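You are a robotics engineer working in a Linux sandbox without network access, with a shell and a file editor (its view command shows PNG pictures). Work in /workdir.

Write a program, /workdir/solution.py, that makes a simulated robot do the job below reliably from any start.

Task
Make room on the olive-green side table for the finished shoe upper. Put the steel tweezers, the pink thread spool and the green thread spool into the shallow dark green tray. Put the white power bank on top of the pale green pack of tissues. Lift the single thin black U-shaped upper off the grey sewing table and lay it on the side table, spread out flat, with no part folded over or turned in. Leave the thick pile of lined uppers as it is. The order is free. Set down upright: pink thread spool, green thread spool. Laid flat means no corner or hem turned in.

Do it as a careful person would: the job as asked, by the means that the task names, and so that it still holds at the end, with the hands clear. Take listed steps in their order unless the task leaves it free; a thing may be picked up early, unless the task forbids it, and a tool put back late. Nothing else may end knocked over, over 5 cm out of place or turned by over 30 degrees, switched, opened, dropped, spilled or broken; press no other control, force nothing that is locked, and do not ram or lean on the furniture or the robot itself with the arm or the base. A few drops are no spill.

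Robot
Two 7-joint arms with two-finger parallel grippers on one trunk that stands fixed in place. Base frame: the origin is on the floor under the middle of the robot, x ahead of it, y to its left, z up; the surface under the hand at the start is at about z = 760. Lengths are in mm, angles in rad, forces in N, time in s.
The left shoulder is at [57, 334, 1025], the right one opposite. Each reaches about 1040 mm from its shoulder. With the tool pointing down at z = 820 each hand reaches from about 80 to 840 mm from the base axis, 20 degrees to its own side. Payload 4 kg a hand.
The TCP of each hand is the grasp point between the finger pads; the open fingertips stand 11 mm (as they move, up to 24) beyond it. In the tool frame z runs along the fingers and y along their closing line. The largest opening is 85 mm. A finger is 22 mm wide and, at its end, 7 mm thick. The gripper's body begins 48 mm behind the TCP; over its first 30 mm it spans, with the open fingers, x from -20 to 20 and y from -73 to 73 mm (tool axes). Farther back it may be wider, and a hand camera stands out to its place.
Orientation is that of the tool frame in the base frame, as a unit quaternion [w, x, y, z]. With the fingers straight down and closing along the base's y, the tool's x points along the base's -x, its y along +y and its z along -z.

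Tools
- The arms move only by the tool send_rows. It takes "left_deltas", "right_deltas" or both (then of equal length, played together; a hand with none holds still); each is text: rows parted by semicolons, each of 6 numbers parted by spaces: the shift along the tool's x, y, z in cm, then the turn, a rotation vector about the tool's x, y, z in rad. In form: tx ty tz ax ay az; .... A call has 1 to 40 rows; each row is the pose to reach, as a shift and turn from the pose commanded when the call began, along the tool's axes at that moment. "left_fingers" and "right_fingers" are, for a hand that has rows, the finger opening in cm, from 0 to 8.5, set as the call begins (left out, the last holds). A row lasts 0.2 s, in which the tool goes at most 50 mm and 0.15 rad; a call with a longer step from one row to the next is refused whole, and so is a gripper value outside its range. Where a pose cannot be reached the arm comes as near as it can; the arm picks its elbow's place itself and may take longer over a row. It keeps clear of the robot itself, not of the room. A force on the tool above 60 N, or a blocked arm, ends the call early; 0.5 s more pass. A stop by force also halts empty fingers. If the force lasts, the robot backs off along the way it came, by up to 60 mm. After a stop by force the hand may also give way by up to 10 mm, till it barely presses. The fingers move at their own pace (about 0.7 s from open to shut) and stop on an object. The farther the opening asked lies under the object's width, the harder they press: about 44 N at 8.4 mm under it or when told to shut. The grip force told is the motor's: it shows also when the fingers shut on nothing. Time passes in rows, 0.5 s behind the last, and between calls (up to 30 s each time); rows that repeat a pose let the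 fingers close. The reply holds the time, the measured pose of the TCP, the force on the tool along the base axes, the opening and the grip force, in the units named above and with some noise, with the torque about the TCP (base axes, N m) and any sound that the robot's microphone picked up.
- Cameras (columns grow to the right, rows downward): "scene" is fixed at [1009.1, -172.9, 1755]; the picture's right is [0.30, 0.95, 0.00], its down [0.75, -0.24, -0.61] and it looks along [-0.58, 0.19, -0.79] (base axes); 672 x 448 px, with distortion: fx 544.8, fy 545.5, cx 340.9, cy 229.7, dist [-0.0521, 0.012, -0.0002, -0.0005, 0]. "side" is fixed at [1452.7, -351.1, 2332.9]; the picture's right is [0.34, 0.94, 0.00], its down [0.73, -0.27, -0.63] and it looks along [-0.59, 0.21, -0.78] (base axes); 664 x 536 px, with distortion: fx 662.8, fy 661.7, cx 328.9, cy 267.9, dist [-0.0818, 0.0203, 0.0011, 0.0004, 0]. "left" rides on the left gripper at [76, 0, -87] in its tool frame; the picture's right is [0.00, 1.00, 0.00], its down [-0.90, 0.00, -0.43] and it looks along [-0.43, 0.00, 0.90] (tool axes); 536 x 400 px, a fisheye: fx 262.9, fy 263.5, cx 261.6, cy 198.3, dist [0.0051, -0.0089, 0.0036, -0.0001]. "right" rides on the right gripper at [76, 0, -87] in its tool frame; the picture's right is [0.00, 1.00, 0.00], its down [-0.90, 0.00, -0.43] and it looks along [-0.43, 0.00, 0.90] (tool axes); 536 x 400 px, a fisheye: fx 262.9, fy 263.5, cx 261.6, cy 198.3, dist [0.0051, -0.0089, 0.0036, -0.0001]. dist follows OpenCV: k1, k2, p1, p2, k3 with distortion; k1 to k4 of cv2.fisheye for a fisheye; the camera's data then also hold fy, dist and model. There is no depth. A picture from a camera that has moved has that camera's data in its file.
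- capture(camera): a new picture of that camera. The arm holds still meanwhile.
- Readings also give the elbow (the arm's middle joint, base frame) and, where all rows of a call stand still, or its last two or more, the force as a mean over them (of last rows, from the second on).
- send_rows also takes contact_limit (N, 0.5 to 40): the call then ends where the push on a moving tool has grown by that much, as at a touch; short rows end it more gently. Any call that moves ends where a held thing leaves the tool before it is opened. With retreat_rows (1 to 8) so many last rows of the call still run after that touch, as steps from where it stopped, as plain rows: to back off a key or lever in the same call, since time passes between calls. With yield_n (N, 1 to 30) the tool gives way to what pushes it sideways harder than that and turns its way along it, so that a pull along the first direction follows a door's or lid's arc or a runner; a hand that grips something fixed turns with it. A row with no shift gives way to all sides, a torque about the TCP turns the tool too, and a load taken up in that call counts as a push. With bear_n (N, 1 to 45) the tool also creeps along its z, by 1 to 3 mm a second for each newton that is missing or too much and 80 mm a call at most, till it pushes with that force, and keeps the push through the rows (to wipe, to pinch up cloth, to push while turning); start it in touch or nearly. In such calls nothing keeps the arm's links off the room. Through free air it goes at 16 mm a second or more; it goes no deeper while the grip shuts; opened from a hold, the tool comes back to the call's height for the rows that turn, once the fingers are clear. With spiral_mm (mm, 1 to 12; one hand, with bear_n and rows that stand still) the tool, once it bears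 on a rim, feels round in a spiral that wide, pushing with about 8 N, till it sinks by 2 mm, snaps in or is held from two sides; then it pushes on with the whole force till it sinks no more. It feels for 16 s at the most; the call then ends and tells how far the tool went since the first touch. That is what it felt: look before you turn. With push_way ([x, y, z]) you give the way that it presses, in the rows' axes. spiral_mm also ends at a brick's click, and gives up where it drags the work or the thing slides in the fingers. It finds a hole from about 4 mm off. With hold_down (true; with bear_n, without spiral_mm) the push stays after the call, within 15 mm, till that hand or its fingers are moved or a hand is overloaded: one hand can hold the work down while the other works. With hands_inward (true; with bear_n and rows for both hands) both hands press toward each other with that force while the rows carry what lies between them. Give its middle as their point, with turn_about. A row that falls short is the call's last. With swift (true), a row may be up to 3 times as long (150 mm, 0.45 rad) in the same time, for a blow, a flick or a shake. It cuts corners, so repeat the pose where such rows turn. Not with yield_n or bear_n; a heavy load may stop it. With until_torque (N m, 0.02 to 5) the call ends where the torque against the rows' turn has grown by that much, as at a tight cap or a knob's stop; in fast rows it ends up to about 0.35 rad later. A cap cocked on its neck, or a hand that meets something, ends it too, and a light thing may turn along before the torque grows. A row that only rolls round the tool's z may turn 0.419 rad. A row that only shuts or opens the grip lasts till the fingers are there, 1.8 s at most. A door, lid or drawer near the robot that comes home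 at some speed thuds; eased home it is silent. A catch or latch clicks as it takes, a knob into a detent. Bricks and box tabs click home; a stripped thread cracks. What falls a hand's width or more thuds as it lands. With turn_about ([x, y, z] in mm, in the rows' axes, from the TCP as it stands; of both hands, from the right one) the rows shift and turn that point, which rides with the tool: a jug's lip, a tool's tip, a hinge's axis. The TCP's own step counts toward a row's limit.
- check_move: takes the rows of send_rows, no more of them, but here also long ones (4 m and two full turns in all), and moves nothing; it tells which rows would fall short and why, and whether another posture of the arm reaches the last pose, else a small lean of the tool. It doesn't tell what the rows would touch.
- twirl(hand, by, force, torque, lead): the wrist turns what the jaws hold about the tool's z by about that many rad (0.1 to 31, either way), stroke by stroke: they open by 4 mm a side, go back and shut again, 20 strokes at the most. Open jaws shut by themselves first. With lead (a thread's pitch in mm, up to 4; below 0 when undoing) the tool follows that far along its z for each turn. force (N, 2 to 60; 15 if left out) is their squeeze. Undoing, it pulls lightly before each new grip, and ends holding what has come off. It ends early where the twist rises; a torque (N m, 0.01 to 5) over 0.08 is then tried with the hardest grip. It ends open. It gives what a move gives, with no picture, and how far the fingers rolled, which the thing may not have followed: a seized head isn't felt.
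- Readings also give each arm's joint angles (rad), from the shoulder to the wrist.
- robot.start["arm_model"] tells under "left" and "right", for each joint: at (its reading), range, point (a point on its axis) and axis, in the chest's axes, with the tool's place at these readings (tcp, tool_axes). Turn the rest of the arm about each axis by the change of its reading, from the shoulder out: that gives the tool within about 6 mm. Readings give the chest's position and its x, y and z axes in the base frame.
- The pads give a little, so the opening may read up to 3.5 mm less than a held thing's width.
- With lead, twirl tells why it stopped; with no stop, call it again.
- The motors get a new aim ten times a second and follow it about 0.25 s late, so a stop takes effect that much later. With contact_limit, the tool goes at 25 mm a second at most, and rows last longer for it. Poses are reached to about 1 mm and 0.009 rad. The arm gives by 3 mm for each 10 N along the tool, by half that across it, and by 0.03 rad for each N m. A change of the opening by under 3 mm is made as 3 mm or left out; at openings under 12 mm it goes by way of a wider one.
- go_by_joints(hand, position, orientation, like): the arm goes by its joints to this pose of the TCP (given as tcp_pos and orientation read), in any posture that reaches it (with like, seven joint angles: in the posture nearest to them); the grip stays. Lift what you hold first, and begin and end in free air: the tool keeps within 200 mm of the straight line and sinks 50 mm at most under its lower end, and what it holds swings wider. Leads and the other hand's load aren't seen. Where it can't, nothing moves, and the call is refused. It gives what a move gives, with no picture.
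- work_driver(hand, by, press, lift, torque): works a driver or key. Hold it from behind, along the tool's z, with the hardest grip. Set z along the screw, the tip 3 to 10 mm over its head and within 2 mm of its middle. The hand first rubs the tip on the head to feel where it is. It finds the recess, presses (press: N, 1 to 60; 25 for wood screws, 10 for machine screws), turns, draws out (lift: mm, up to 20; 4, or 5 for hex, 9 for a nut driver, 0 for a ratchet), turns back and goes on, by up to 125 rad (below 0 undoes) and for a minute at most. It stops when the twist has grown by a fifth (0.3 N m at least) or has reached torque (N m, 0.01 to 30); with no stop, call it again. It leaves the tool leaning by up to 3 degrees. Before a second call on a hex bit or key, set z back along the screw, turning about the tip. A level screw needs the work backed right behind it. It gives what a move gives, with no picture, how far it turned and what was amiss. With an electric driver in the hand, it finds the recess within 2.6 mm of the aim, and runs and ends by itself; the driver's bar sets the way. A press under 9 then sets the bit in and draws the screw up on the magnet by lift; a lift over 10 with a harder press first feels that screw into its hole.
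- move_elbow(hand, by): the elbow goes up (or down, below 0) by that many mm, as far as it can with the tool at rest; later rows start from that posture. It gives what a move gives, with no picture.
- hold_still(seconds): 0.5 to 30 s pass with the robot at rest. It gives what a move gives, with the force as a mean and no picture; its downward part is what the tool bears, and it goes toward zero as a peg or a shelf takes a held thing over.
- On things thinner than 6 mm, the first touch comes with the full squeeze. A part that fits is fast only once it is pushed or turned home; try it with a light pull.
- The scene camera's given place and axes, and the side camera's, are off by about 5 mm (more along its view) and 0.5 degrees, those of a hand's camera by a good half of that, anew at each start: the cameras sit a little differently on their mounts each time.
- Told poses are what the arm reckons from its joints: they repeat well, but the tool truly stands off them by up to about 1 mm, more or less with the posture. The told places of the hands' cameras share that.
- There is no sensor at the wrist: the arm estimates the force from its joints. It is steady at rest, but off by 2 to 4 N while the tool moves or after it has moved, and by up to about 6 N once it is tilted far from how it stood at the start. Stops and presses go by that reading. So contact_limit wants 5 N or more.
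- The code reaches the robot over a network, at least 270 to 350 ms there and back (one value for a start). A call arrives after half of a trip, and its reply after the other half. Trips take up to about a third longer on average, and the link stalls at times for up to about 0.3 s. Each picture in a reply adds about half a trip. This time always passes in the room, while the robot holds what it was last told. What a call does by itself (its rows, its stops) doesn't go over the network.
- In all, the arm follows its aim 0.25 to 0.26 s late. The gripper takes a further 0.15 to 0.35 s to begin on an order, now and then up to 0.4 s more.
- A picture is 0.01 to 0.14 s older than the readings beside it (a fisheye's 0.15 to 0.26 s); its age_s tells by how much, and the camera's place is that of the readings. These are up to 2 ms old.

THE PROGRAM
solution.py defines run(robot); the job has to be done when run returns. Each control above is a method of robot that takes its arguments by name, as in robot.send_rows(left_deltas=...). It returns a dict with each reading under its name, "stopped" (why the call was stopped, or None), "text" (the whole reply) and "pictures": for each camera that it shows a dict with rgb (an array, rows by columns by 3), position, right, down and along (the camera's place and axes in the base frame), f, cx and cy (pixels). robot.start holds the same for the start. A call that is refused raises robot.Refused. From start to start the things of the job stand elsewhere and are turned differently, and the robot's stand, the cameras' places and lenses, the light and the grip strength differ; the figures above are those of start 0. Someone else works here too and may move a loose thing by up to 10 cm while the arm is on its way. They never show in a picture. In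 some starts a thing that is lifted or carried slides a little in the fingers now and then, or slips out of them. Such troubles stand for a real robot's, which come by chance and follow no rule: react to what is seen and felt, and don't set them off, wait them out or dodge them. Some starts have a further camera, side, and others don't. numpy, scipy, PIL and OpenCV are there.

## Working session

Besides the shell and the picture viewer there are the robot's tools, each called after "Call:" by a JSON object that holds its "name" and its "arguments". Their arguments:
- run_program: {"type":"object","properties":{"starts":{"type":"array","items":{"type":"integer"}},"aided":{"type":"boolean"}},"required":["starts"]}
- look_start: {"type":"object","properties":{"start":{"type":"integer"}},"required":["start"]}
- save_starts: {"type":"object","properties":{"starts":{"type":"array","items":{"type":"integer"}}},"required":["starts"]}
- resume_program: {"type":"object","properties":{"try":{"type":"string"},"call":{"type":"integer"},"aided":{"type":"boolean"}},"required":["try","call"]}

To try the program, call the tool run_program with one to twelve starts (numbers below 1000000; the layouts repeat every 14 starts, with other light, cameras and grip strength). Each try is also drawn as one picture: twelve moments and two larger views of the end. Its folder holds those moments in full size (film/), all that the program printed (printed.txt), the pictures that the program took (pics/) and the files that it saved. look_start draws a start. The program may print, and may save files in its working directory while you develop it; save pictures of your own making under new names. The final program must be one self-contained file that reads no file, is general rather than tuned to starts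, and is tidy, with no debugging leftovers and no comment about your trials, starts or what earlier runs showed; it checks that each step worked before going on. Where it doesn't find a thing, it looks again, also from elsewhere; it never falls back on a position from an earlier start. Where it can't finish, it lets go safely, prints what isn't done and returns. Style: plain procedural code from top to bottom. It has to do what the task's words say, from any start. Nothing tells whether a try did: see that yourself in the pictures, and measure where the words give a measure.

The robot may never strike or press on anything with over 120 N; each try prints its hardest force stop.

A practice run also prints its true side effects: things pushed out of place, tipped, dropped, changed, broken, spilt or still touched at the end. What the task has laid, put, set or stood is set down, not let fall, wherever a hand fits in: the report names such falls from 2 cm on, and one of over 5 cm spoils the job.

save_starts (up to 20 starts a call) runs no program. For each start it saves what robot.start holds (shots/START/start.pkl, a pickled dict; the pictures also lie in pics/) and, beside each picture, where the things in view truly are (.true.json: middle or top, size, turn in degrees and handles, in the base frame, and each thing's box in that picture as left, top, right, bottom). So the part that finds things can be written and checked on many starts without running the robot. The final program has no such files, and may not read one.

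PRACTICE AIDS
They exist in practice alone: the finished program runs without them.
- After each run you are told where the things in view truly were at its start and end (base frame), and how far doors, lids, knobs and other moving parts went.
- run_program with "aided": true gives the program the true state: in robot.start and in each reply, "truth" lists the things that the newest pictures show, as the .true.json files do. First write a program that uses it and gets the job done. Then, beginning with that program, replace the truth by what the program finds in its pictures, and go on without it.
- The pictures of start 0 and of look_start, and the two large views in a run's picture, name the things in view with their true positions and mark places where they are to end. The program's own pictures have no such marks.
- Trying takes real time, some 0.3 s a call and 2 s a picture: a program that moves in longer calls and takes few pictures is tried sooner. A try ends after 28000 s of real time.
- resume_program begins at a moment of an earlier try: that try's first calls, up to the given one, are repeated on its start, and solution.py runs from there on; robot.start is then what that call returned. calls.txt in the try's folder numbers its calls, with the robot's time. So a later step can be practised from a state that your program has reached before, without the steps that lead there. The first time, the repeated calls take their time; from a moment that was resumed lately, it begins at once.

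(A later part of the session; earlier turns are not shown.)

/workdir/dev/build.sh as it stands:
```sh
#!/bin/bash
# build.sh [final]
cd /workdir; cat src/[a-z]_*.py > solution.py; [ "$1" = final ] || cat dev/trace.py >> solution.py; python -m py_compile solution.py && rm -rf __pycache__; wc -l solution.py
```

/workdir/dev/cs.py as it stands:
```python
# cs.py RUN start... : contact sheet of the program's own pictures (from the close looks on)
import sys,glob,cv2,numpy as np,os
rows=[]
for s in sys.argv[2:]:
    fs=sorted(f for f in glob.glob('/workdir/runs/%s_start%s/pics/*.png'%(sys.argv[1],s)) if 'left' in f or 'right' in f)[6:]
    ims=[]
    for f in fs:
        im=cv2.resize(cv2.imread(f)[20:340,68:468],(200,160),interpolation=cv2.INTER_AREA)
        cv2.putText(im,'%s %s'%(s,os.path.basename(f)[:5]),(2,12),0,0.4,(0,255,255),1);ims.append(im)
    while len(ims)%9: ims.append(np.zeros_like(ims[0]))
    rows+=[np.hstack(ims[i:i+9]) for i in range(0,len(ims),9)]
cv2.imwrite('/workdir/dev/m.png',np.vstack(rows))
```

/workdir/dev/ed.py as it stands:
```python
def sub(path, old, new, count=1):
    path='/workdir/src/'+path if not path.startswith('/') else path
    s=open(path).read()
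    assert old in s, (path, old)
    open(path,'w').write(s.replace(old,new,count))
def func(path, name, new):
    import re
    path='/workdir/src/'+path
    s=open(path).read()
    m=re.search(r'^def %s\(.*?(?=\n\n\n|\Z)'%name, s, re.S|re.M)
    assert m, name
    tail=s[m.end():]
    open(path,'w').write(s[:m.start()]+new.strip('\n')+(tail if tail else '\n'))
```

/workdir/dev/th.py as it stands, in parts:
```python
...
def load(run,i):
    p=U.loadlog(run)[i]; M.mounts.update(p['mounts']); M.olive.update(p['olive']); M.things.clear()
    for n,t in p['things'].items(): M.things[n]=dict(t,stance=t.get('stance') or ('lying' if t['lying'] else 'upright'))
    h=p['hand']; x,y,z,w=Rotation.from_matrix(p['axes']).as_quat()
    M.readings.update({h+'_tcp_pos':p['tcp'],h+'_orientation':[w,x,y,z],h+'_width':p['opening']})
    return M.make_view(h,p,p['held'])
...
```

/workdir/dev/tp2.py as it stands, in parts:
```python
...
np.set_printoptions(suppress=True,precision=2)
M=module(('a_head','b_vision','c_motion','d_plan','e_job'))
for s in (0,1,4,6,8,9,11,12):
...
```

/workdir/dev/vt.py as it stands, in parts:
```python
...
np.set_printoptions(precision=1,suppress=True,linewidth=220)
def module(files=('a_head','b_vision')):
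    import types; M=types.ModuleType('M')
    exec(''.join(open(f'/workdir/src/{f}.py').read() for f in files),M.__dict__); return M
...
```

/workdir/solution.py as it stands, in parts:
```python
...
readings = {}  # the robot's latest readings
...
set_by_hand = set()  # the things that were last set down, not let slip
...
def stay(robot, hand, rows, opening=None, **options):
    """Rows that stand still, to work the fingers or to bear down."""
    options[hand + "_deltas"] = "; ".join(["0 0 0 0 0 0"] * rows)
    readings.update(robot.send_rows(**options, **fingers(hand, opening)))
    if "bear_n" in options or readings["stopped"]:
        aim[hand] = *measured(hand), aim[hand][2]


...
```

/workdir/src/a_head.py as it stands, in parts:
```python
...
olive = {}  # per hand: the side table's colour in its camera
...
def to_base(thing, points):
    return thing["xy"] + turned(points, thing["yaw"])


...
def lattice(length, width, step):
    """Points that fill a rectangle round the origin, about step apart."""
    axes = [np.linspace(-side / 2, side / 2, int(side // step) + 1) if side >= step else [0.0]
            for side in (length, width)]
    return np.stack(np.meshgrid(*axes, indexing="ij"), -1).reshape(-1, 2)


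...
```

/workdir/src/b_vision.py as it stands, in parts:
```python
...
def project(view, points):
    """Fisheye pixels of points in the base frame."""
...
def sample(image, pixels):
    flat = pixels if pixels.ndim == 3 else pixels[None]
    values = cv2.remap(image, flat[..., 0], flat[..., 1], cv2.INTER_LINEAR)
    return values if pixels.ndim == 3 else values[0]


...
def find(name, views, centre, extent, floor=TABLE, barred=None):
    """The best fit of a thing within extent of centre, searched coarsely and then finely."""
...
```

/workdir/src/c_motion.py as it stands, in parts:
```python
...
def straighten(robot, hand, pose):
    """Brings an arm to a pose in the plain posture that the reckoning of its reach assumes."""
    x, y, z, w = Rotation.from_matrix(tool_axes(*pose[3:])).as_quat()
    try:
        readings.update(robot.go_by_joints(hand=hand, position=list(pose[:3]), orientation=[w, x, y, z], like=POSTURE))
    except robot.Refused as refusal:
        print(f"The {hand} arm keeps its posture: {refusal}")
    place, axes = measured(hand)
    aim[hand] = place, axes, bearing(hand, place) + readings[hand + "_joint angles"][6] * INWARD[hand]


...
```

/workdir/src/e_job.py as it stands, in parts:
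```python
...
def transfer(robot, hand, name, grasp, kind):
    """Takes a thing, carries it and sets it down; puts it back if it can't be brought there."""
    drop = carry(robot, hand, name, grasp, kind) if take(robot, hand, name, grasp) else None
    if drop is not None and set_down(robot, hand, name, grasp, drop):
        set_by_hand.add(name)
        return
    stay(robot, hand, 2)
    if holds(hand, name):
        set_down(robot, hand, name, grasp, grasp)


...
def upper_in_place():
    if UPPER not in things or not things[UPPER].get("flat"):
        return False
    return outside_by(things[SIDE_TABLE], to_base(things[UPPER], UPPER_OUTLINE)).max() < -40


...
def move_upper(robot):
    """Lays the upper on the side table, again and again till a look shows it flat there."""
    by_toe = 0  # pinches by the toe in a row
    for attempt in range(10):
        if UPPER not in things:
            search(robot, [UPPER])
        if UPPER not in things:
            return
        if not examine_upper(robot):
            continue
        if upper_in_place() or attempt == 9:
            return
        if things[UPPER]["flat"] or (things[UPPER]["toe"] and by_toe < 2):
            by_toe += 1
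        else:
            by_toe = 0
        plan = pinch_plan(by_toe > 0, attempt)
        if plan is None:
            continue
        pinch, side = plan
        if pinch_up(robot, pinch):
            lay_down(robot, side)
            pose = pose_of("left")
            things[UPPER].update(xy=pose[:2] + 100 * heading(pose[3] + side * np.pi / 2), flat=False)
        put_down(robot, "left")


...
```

View /workdir/dev/m.png

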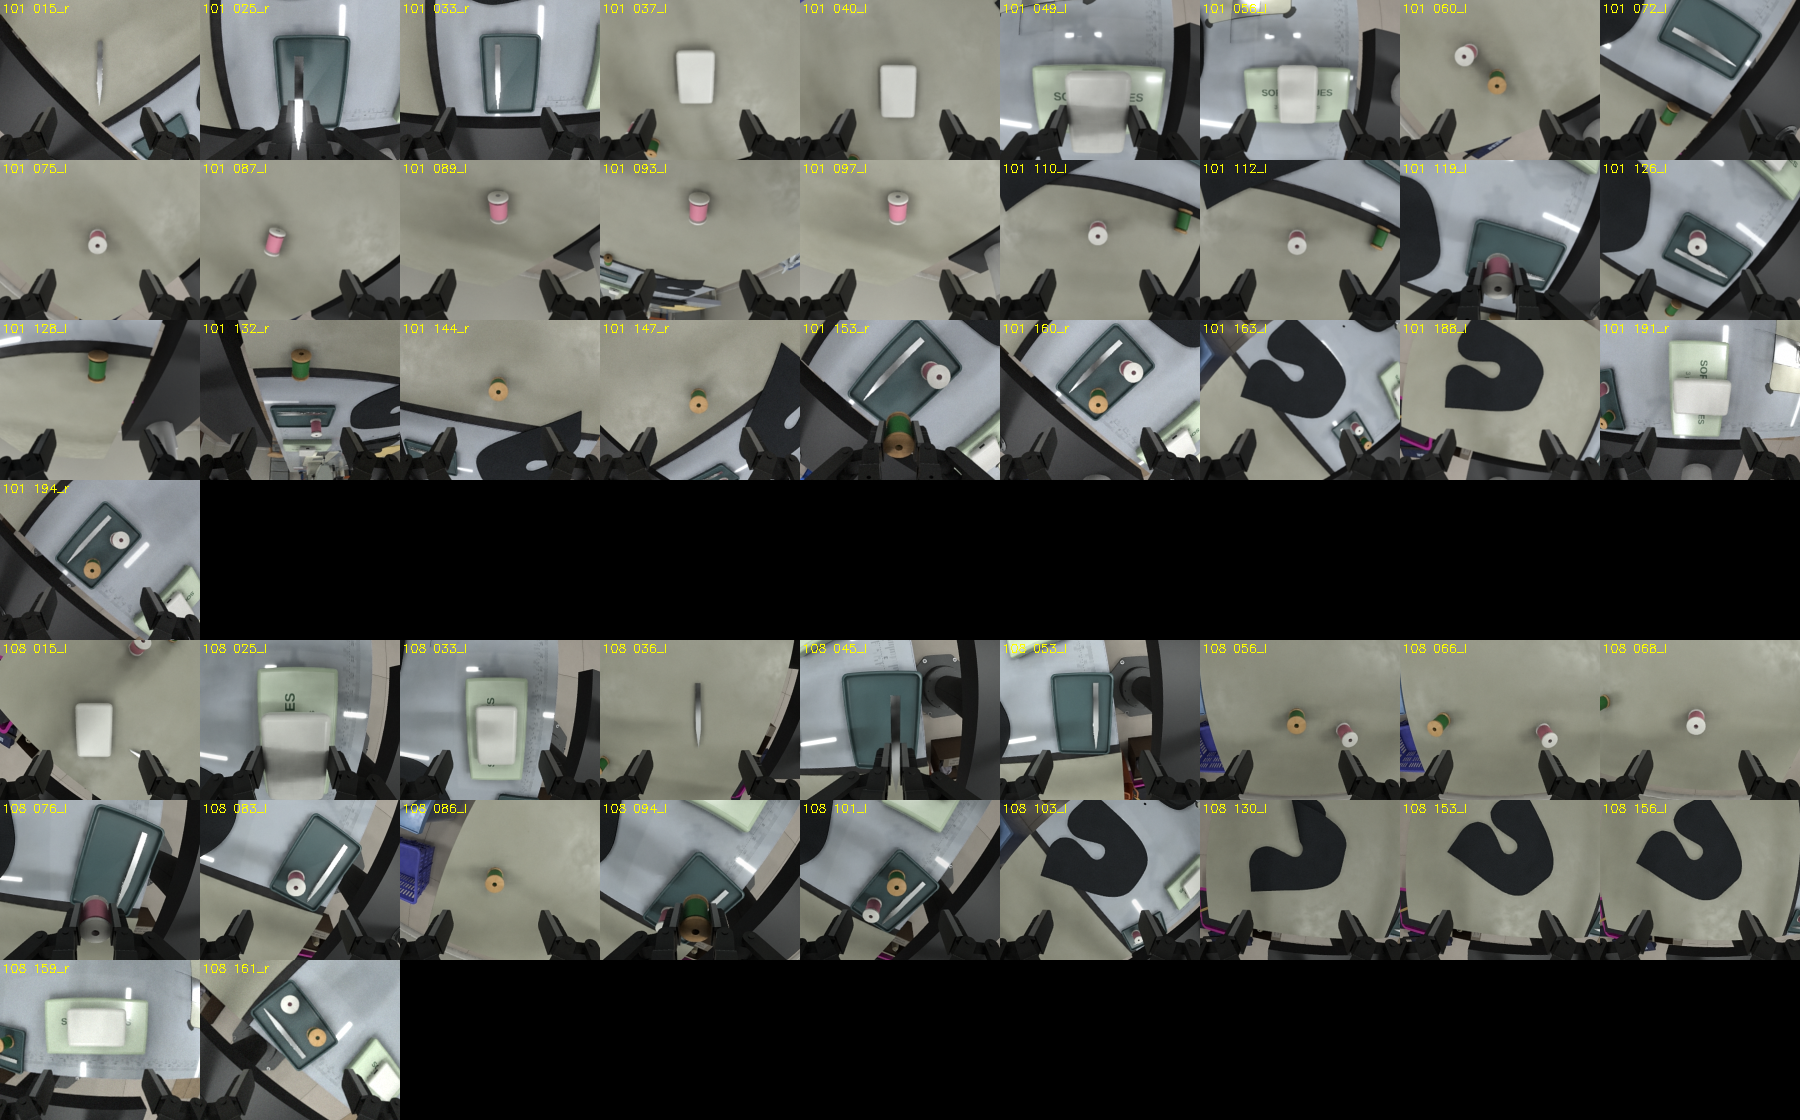

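```bash
cd /workdir; cat > dev/up.py <<'EOF'
# up.py RUN start... : last left picture of the upper, brightened
import sys,glob,cv2,numpy as np,os,json
ims=[]
for s in sys.argv[2:]:
    fs=sorted(glob.glob('/workdir/runs/%s_start%s/pics/*left.json'%(sys.argv[1],s)))
    f=[f for f in fs if 1090<json.load(open(f))['position'][2]<1160 and json.load(open(f))['position'][1]>200][-1]
    im=cv2.imread(f[:-4]+'png')[10:260,130:400]
    im=(255*(im/255.)**0.5).astype(np.uint8)
    im=cv2.resize(im,None,fx=1.6,fy=1.6,interpolation=cv2.INTER_CUBIC)
    cv2.putText(im,'%s %s'%(s,os.path.basename(f)[:5]),(2,16),0,0.6,(0,0,255),1);ims.append(im)
while len(ims)%4: ims.append(np.zeros_like(ims[0]))
cv2.imwrite('/workdir/dev/m.png',np.vstack([np.hstack(ims[i:i+4]) for i in range(0,len(ims),4)]))
EOF
python dev/up.py 028 100 101 102 103 104 105 106 107 108 109 110 111
```

```text
(no output)
```

View /workdir/dev/m.png

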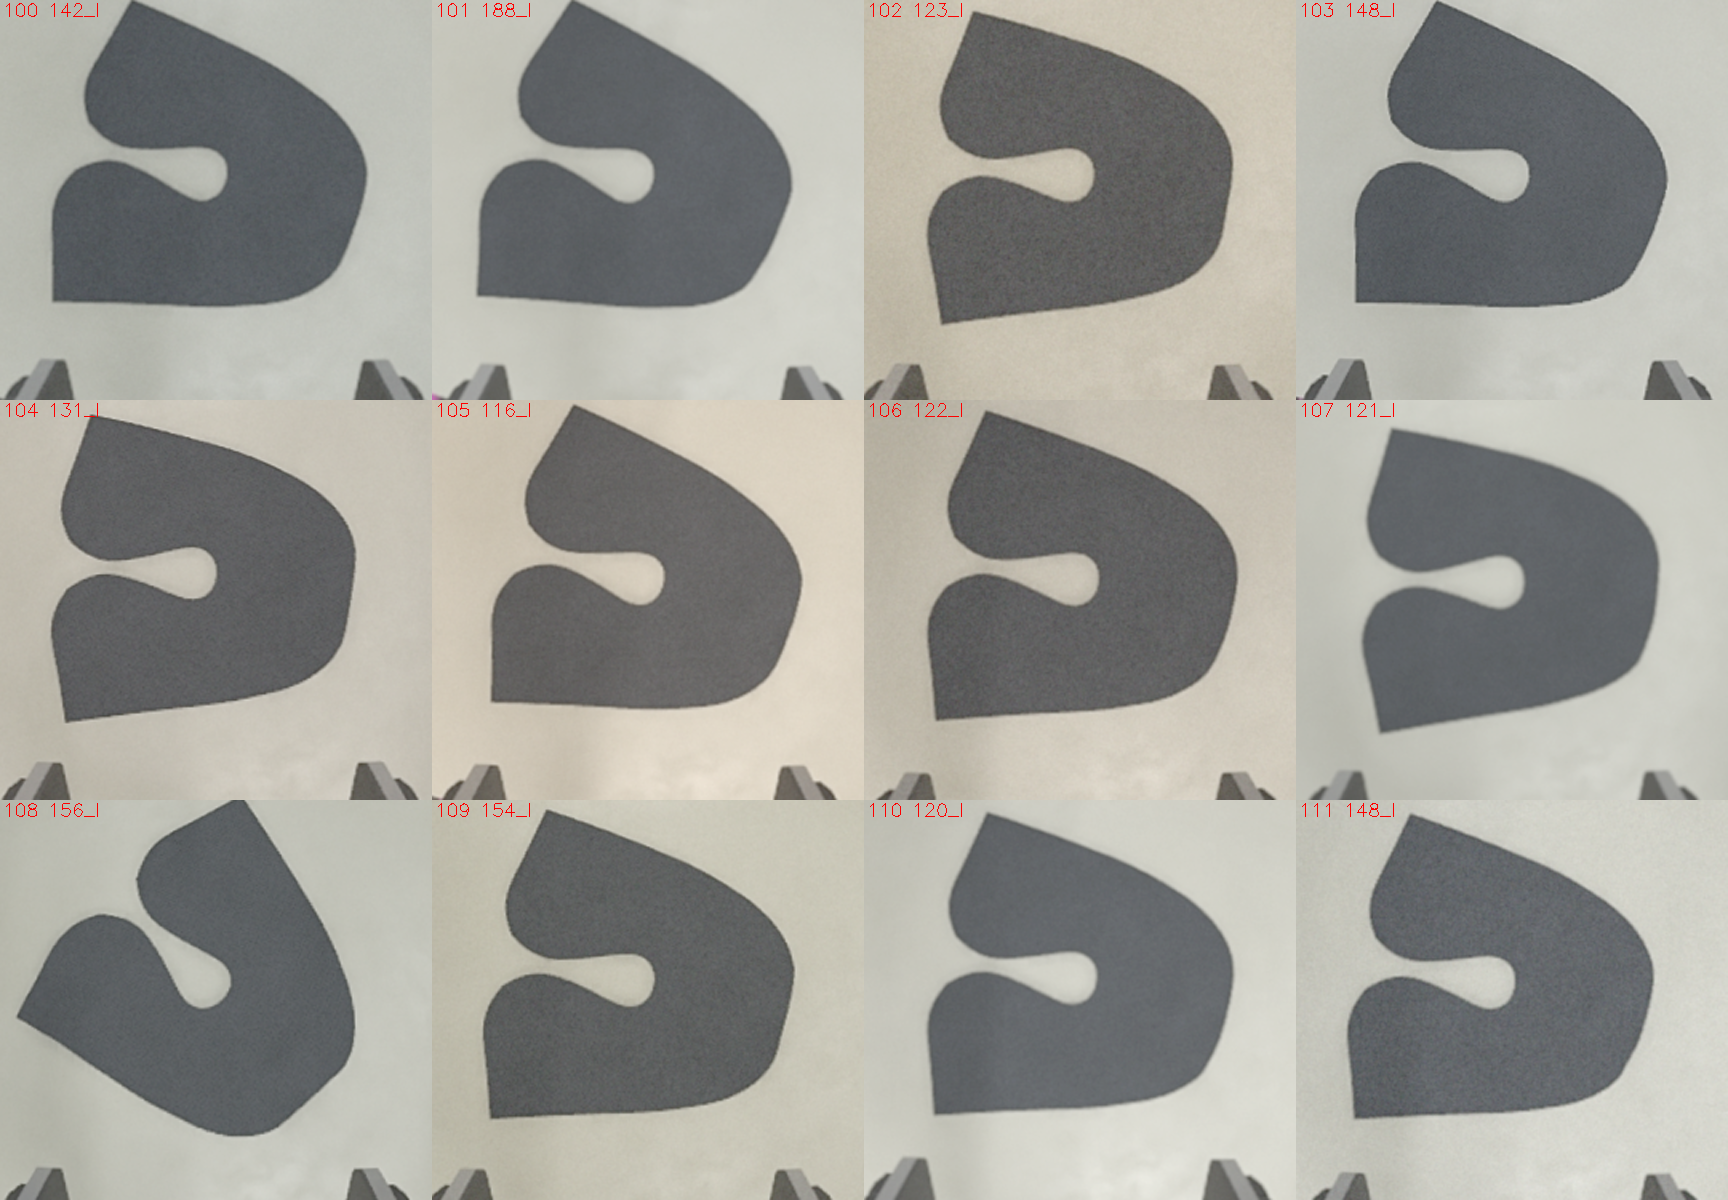

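```bash
cd /workdir/dev; cat > ov.py <<'EOF'
# ov.py RUN start... : outline of the upper before/after, rectified in its own frame
from vt import *
import glob,json,sys
M=module(('a_head','b_vision','c_motion','d_plan','e_job'))
def view(f):
    j=json.load(open(f));rgb=cv2.imread(f[:-4]+'png')[...,::-1].copy()
    v={k:np.array(x) if isinstance(x,list) else x for k,x in j.items()};v['rgb']=rgb
    v.update(hand='left',tcp=v['position']-M.CAMERA_MOUNT,axes=np.eye(3),clear=np.ones(rgb.shape[:2],np.float32));return v
def rect(v,c):
    M.olive['left']=np.log(np.median(v['rgb'][20:250].reshape(-1,3),0)+8).astype(np.float32)
    u=M.find(M.UPPER,[v],np.array(c,float),150)
    g=M.to_base(u,M.lattice(340,340,1)).reshape(341,341,2)
    im=M.sample(v['rgb'],M.project(v,np.dstack([g,np.full((341,341),762.)]))).mean(2)
    inside=np.median(im[60:110,140:200]);bg=np.median(np.r_[im[5:20].ravel()])
    m=(im<(inside+bg)/2).astype(np.uint8)
    m=cv2.morphologyEx(m,cv2.MORPH_OPEN,np.ones((3,3)))
    l=cv2.connectedComponents(m)[1];return l==l[80,170]
ims=[]
for s in sys.argv[2:]:
    fs=sorted(glob.glob('/workdir/runs/%s_start%s/pics/*left.json'%(sys.argv[1],s)))[3:]
    hi=[f for f in fs if 1090<json.load(open(f))['position'][2]<1160]
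    a,b=view(hi[0]),view(hi[-1])
    cen=lambda v:(v['position']+v['along']*(762-v['position'][2])/v['along'][2])[:2]+40*(-v['down'][:2])
    A,B=rect(a,cen(a)),rect(b,cen(b))
    d=cv2.distanceTransform((~B).astype(np.uint8),cv2.DIST_L2,5)
    print(s,'area before %d after %d'%(A.sum(),B.sum()),'toe len before %d after %d'%(A[:,165:176].sum()/11,B[:,165:176].sum()/11))
    im=np.dstack([A,B,B]).astype(np.uint8)*200;cv2.putText(im,s,(2,16),0,0.6,(0,0,255),1);ims.append(im)
while len(ims)%4: ims.append(np.zeros_like(ims[0]))
cv2.imwrite('/workdir/dev/m.png',np.vstack([np.hstack(ims[i:i+4]) for i in range(0,len(ims),4)]))
EOF
python ov.py 028 100 101 102 103 104 105 106 107 108 109 110 111
```

```text
100 area before 60418 after 55596 toe len before 128 after 124
101 area before 58799 after 53716 toe len before 125 after 121
102 area before 60559 after 55373 toe len before 128 after 124
103 area before 59665 after 54670 toe len before 127 after 122
104 area before 60545 after 55773 toe len before 128 after 124
105 area before 60681 after 53791 toe len before 125 after 123
106 area before 60290 after 55569 toe len before 128 after 125
107 area before 58398 after 53855 toe len before 125 after 123
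108 area before 60645 after 54961 toe len before 128 after 121
109 area before 60571 after 55466 toe len before 128 after 124
110 area before 58901 after 54072 toe len before 126 after 124
111 area before 59147 after 53855 toe len before 127 after 122
```

View /workdir/dev/m.png

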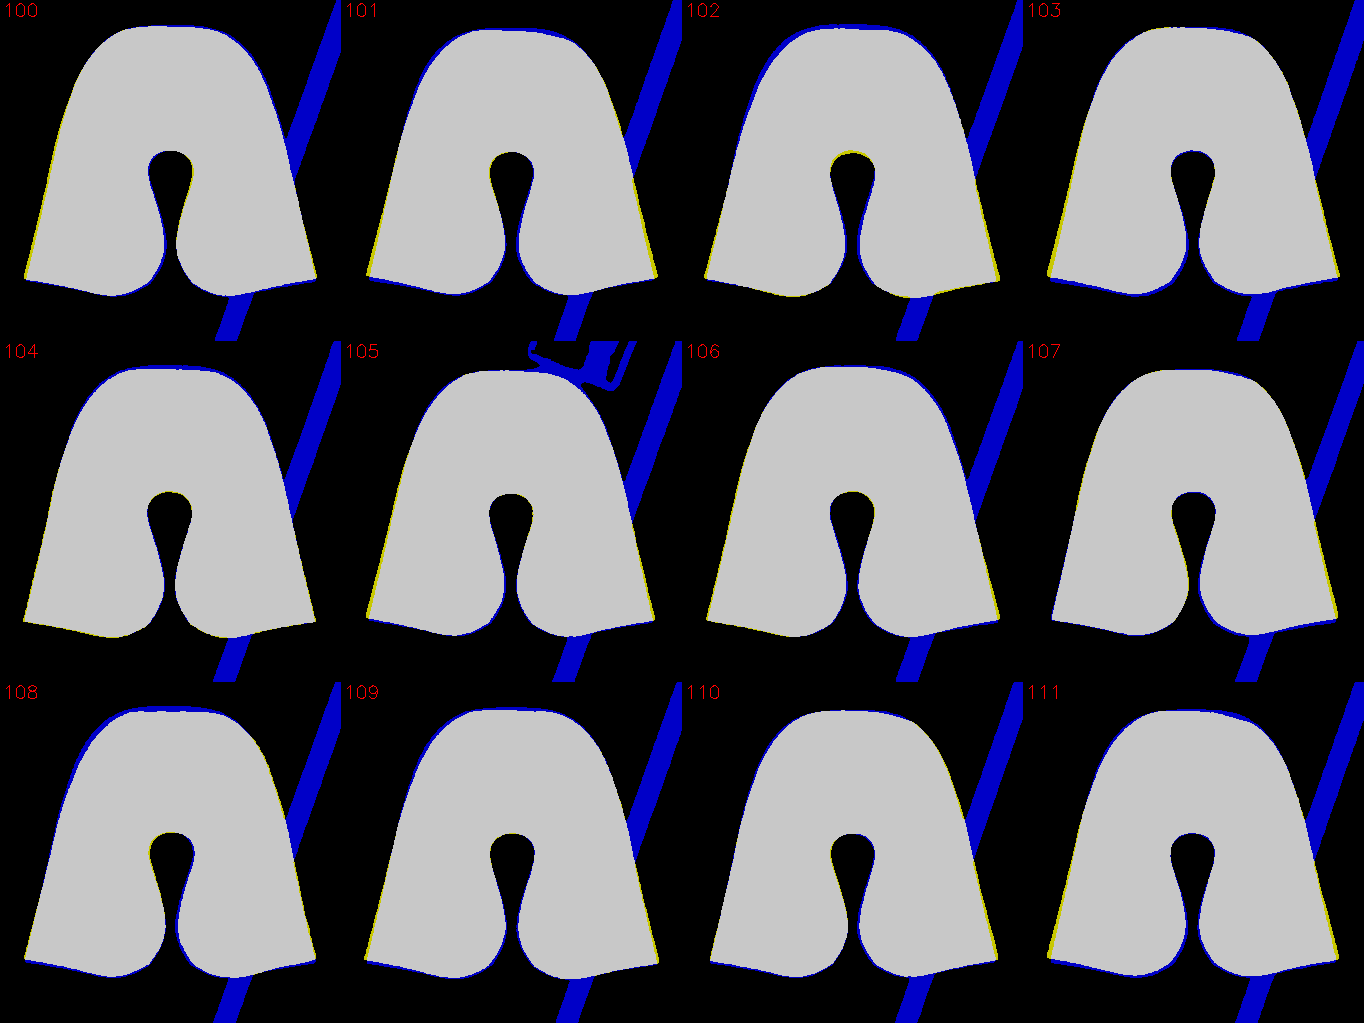

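```bash
cd /workdir; cat > /tmp/e3.py <<'EOF'
import sys; sys.path.insert(0,'/workdir/dev')
from ed import *
sub('e_job.py','''        set_by_hand.add(name)
        return
    stay(robot, hand, 2)
''','''        set_by_hand.add(name)
        return
    print(f"Could not shift the {name}:", readings["stopped"] or "no hold on it, or no way to its place")
    stay(robot, hand, 2)
''')
sub('e_job.py','''        if upper_in_place() or attempt == 9:
            return
''','''        if upper_in_place() or attempt == 9:
            return
        if attempt > 0:
            print("The upper does not lie flat on the side table yet.")
''')
EOF
python /tmp/e3.py; dev/build.sh final; cp solution.py dev/final_v2.py; diff dev/final_v1.py solution.py
```

```text
1340 solution.py
1079a1080
>     print(f"Could not shift the {name}:", readings["stopped"] or "no hold on it, or no way to its place")
1285a1287,1288
>         if attempt > 0:
>             print("The upper does not lie flat on the side table yet.")
```

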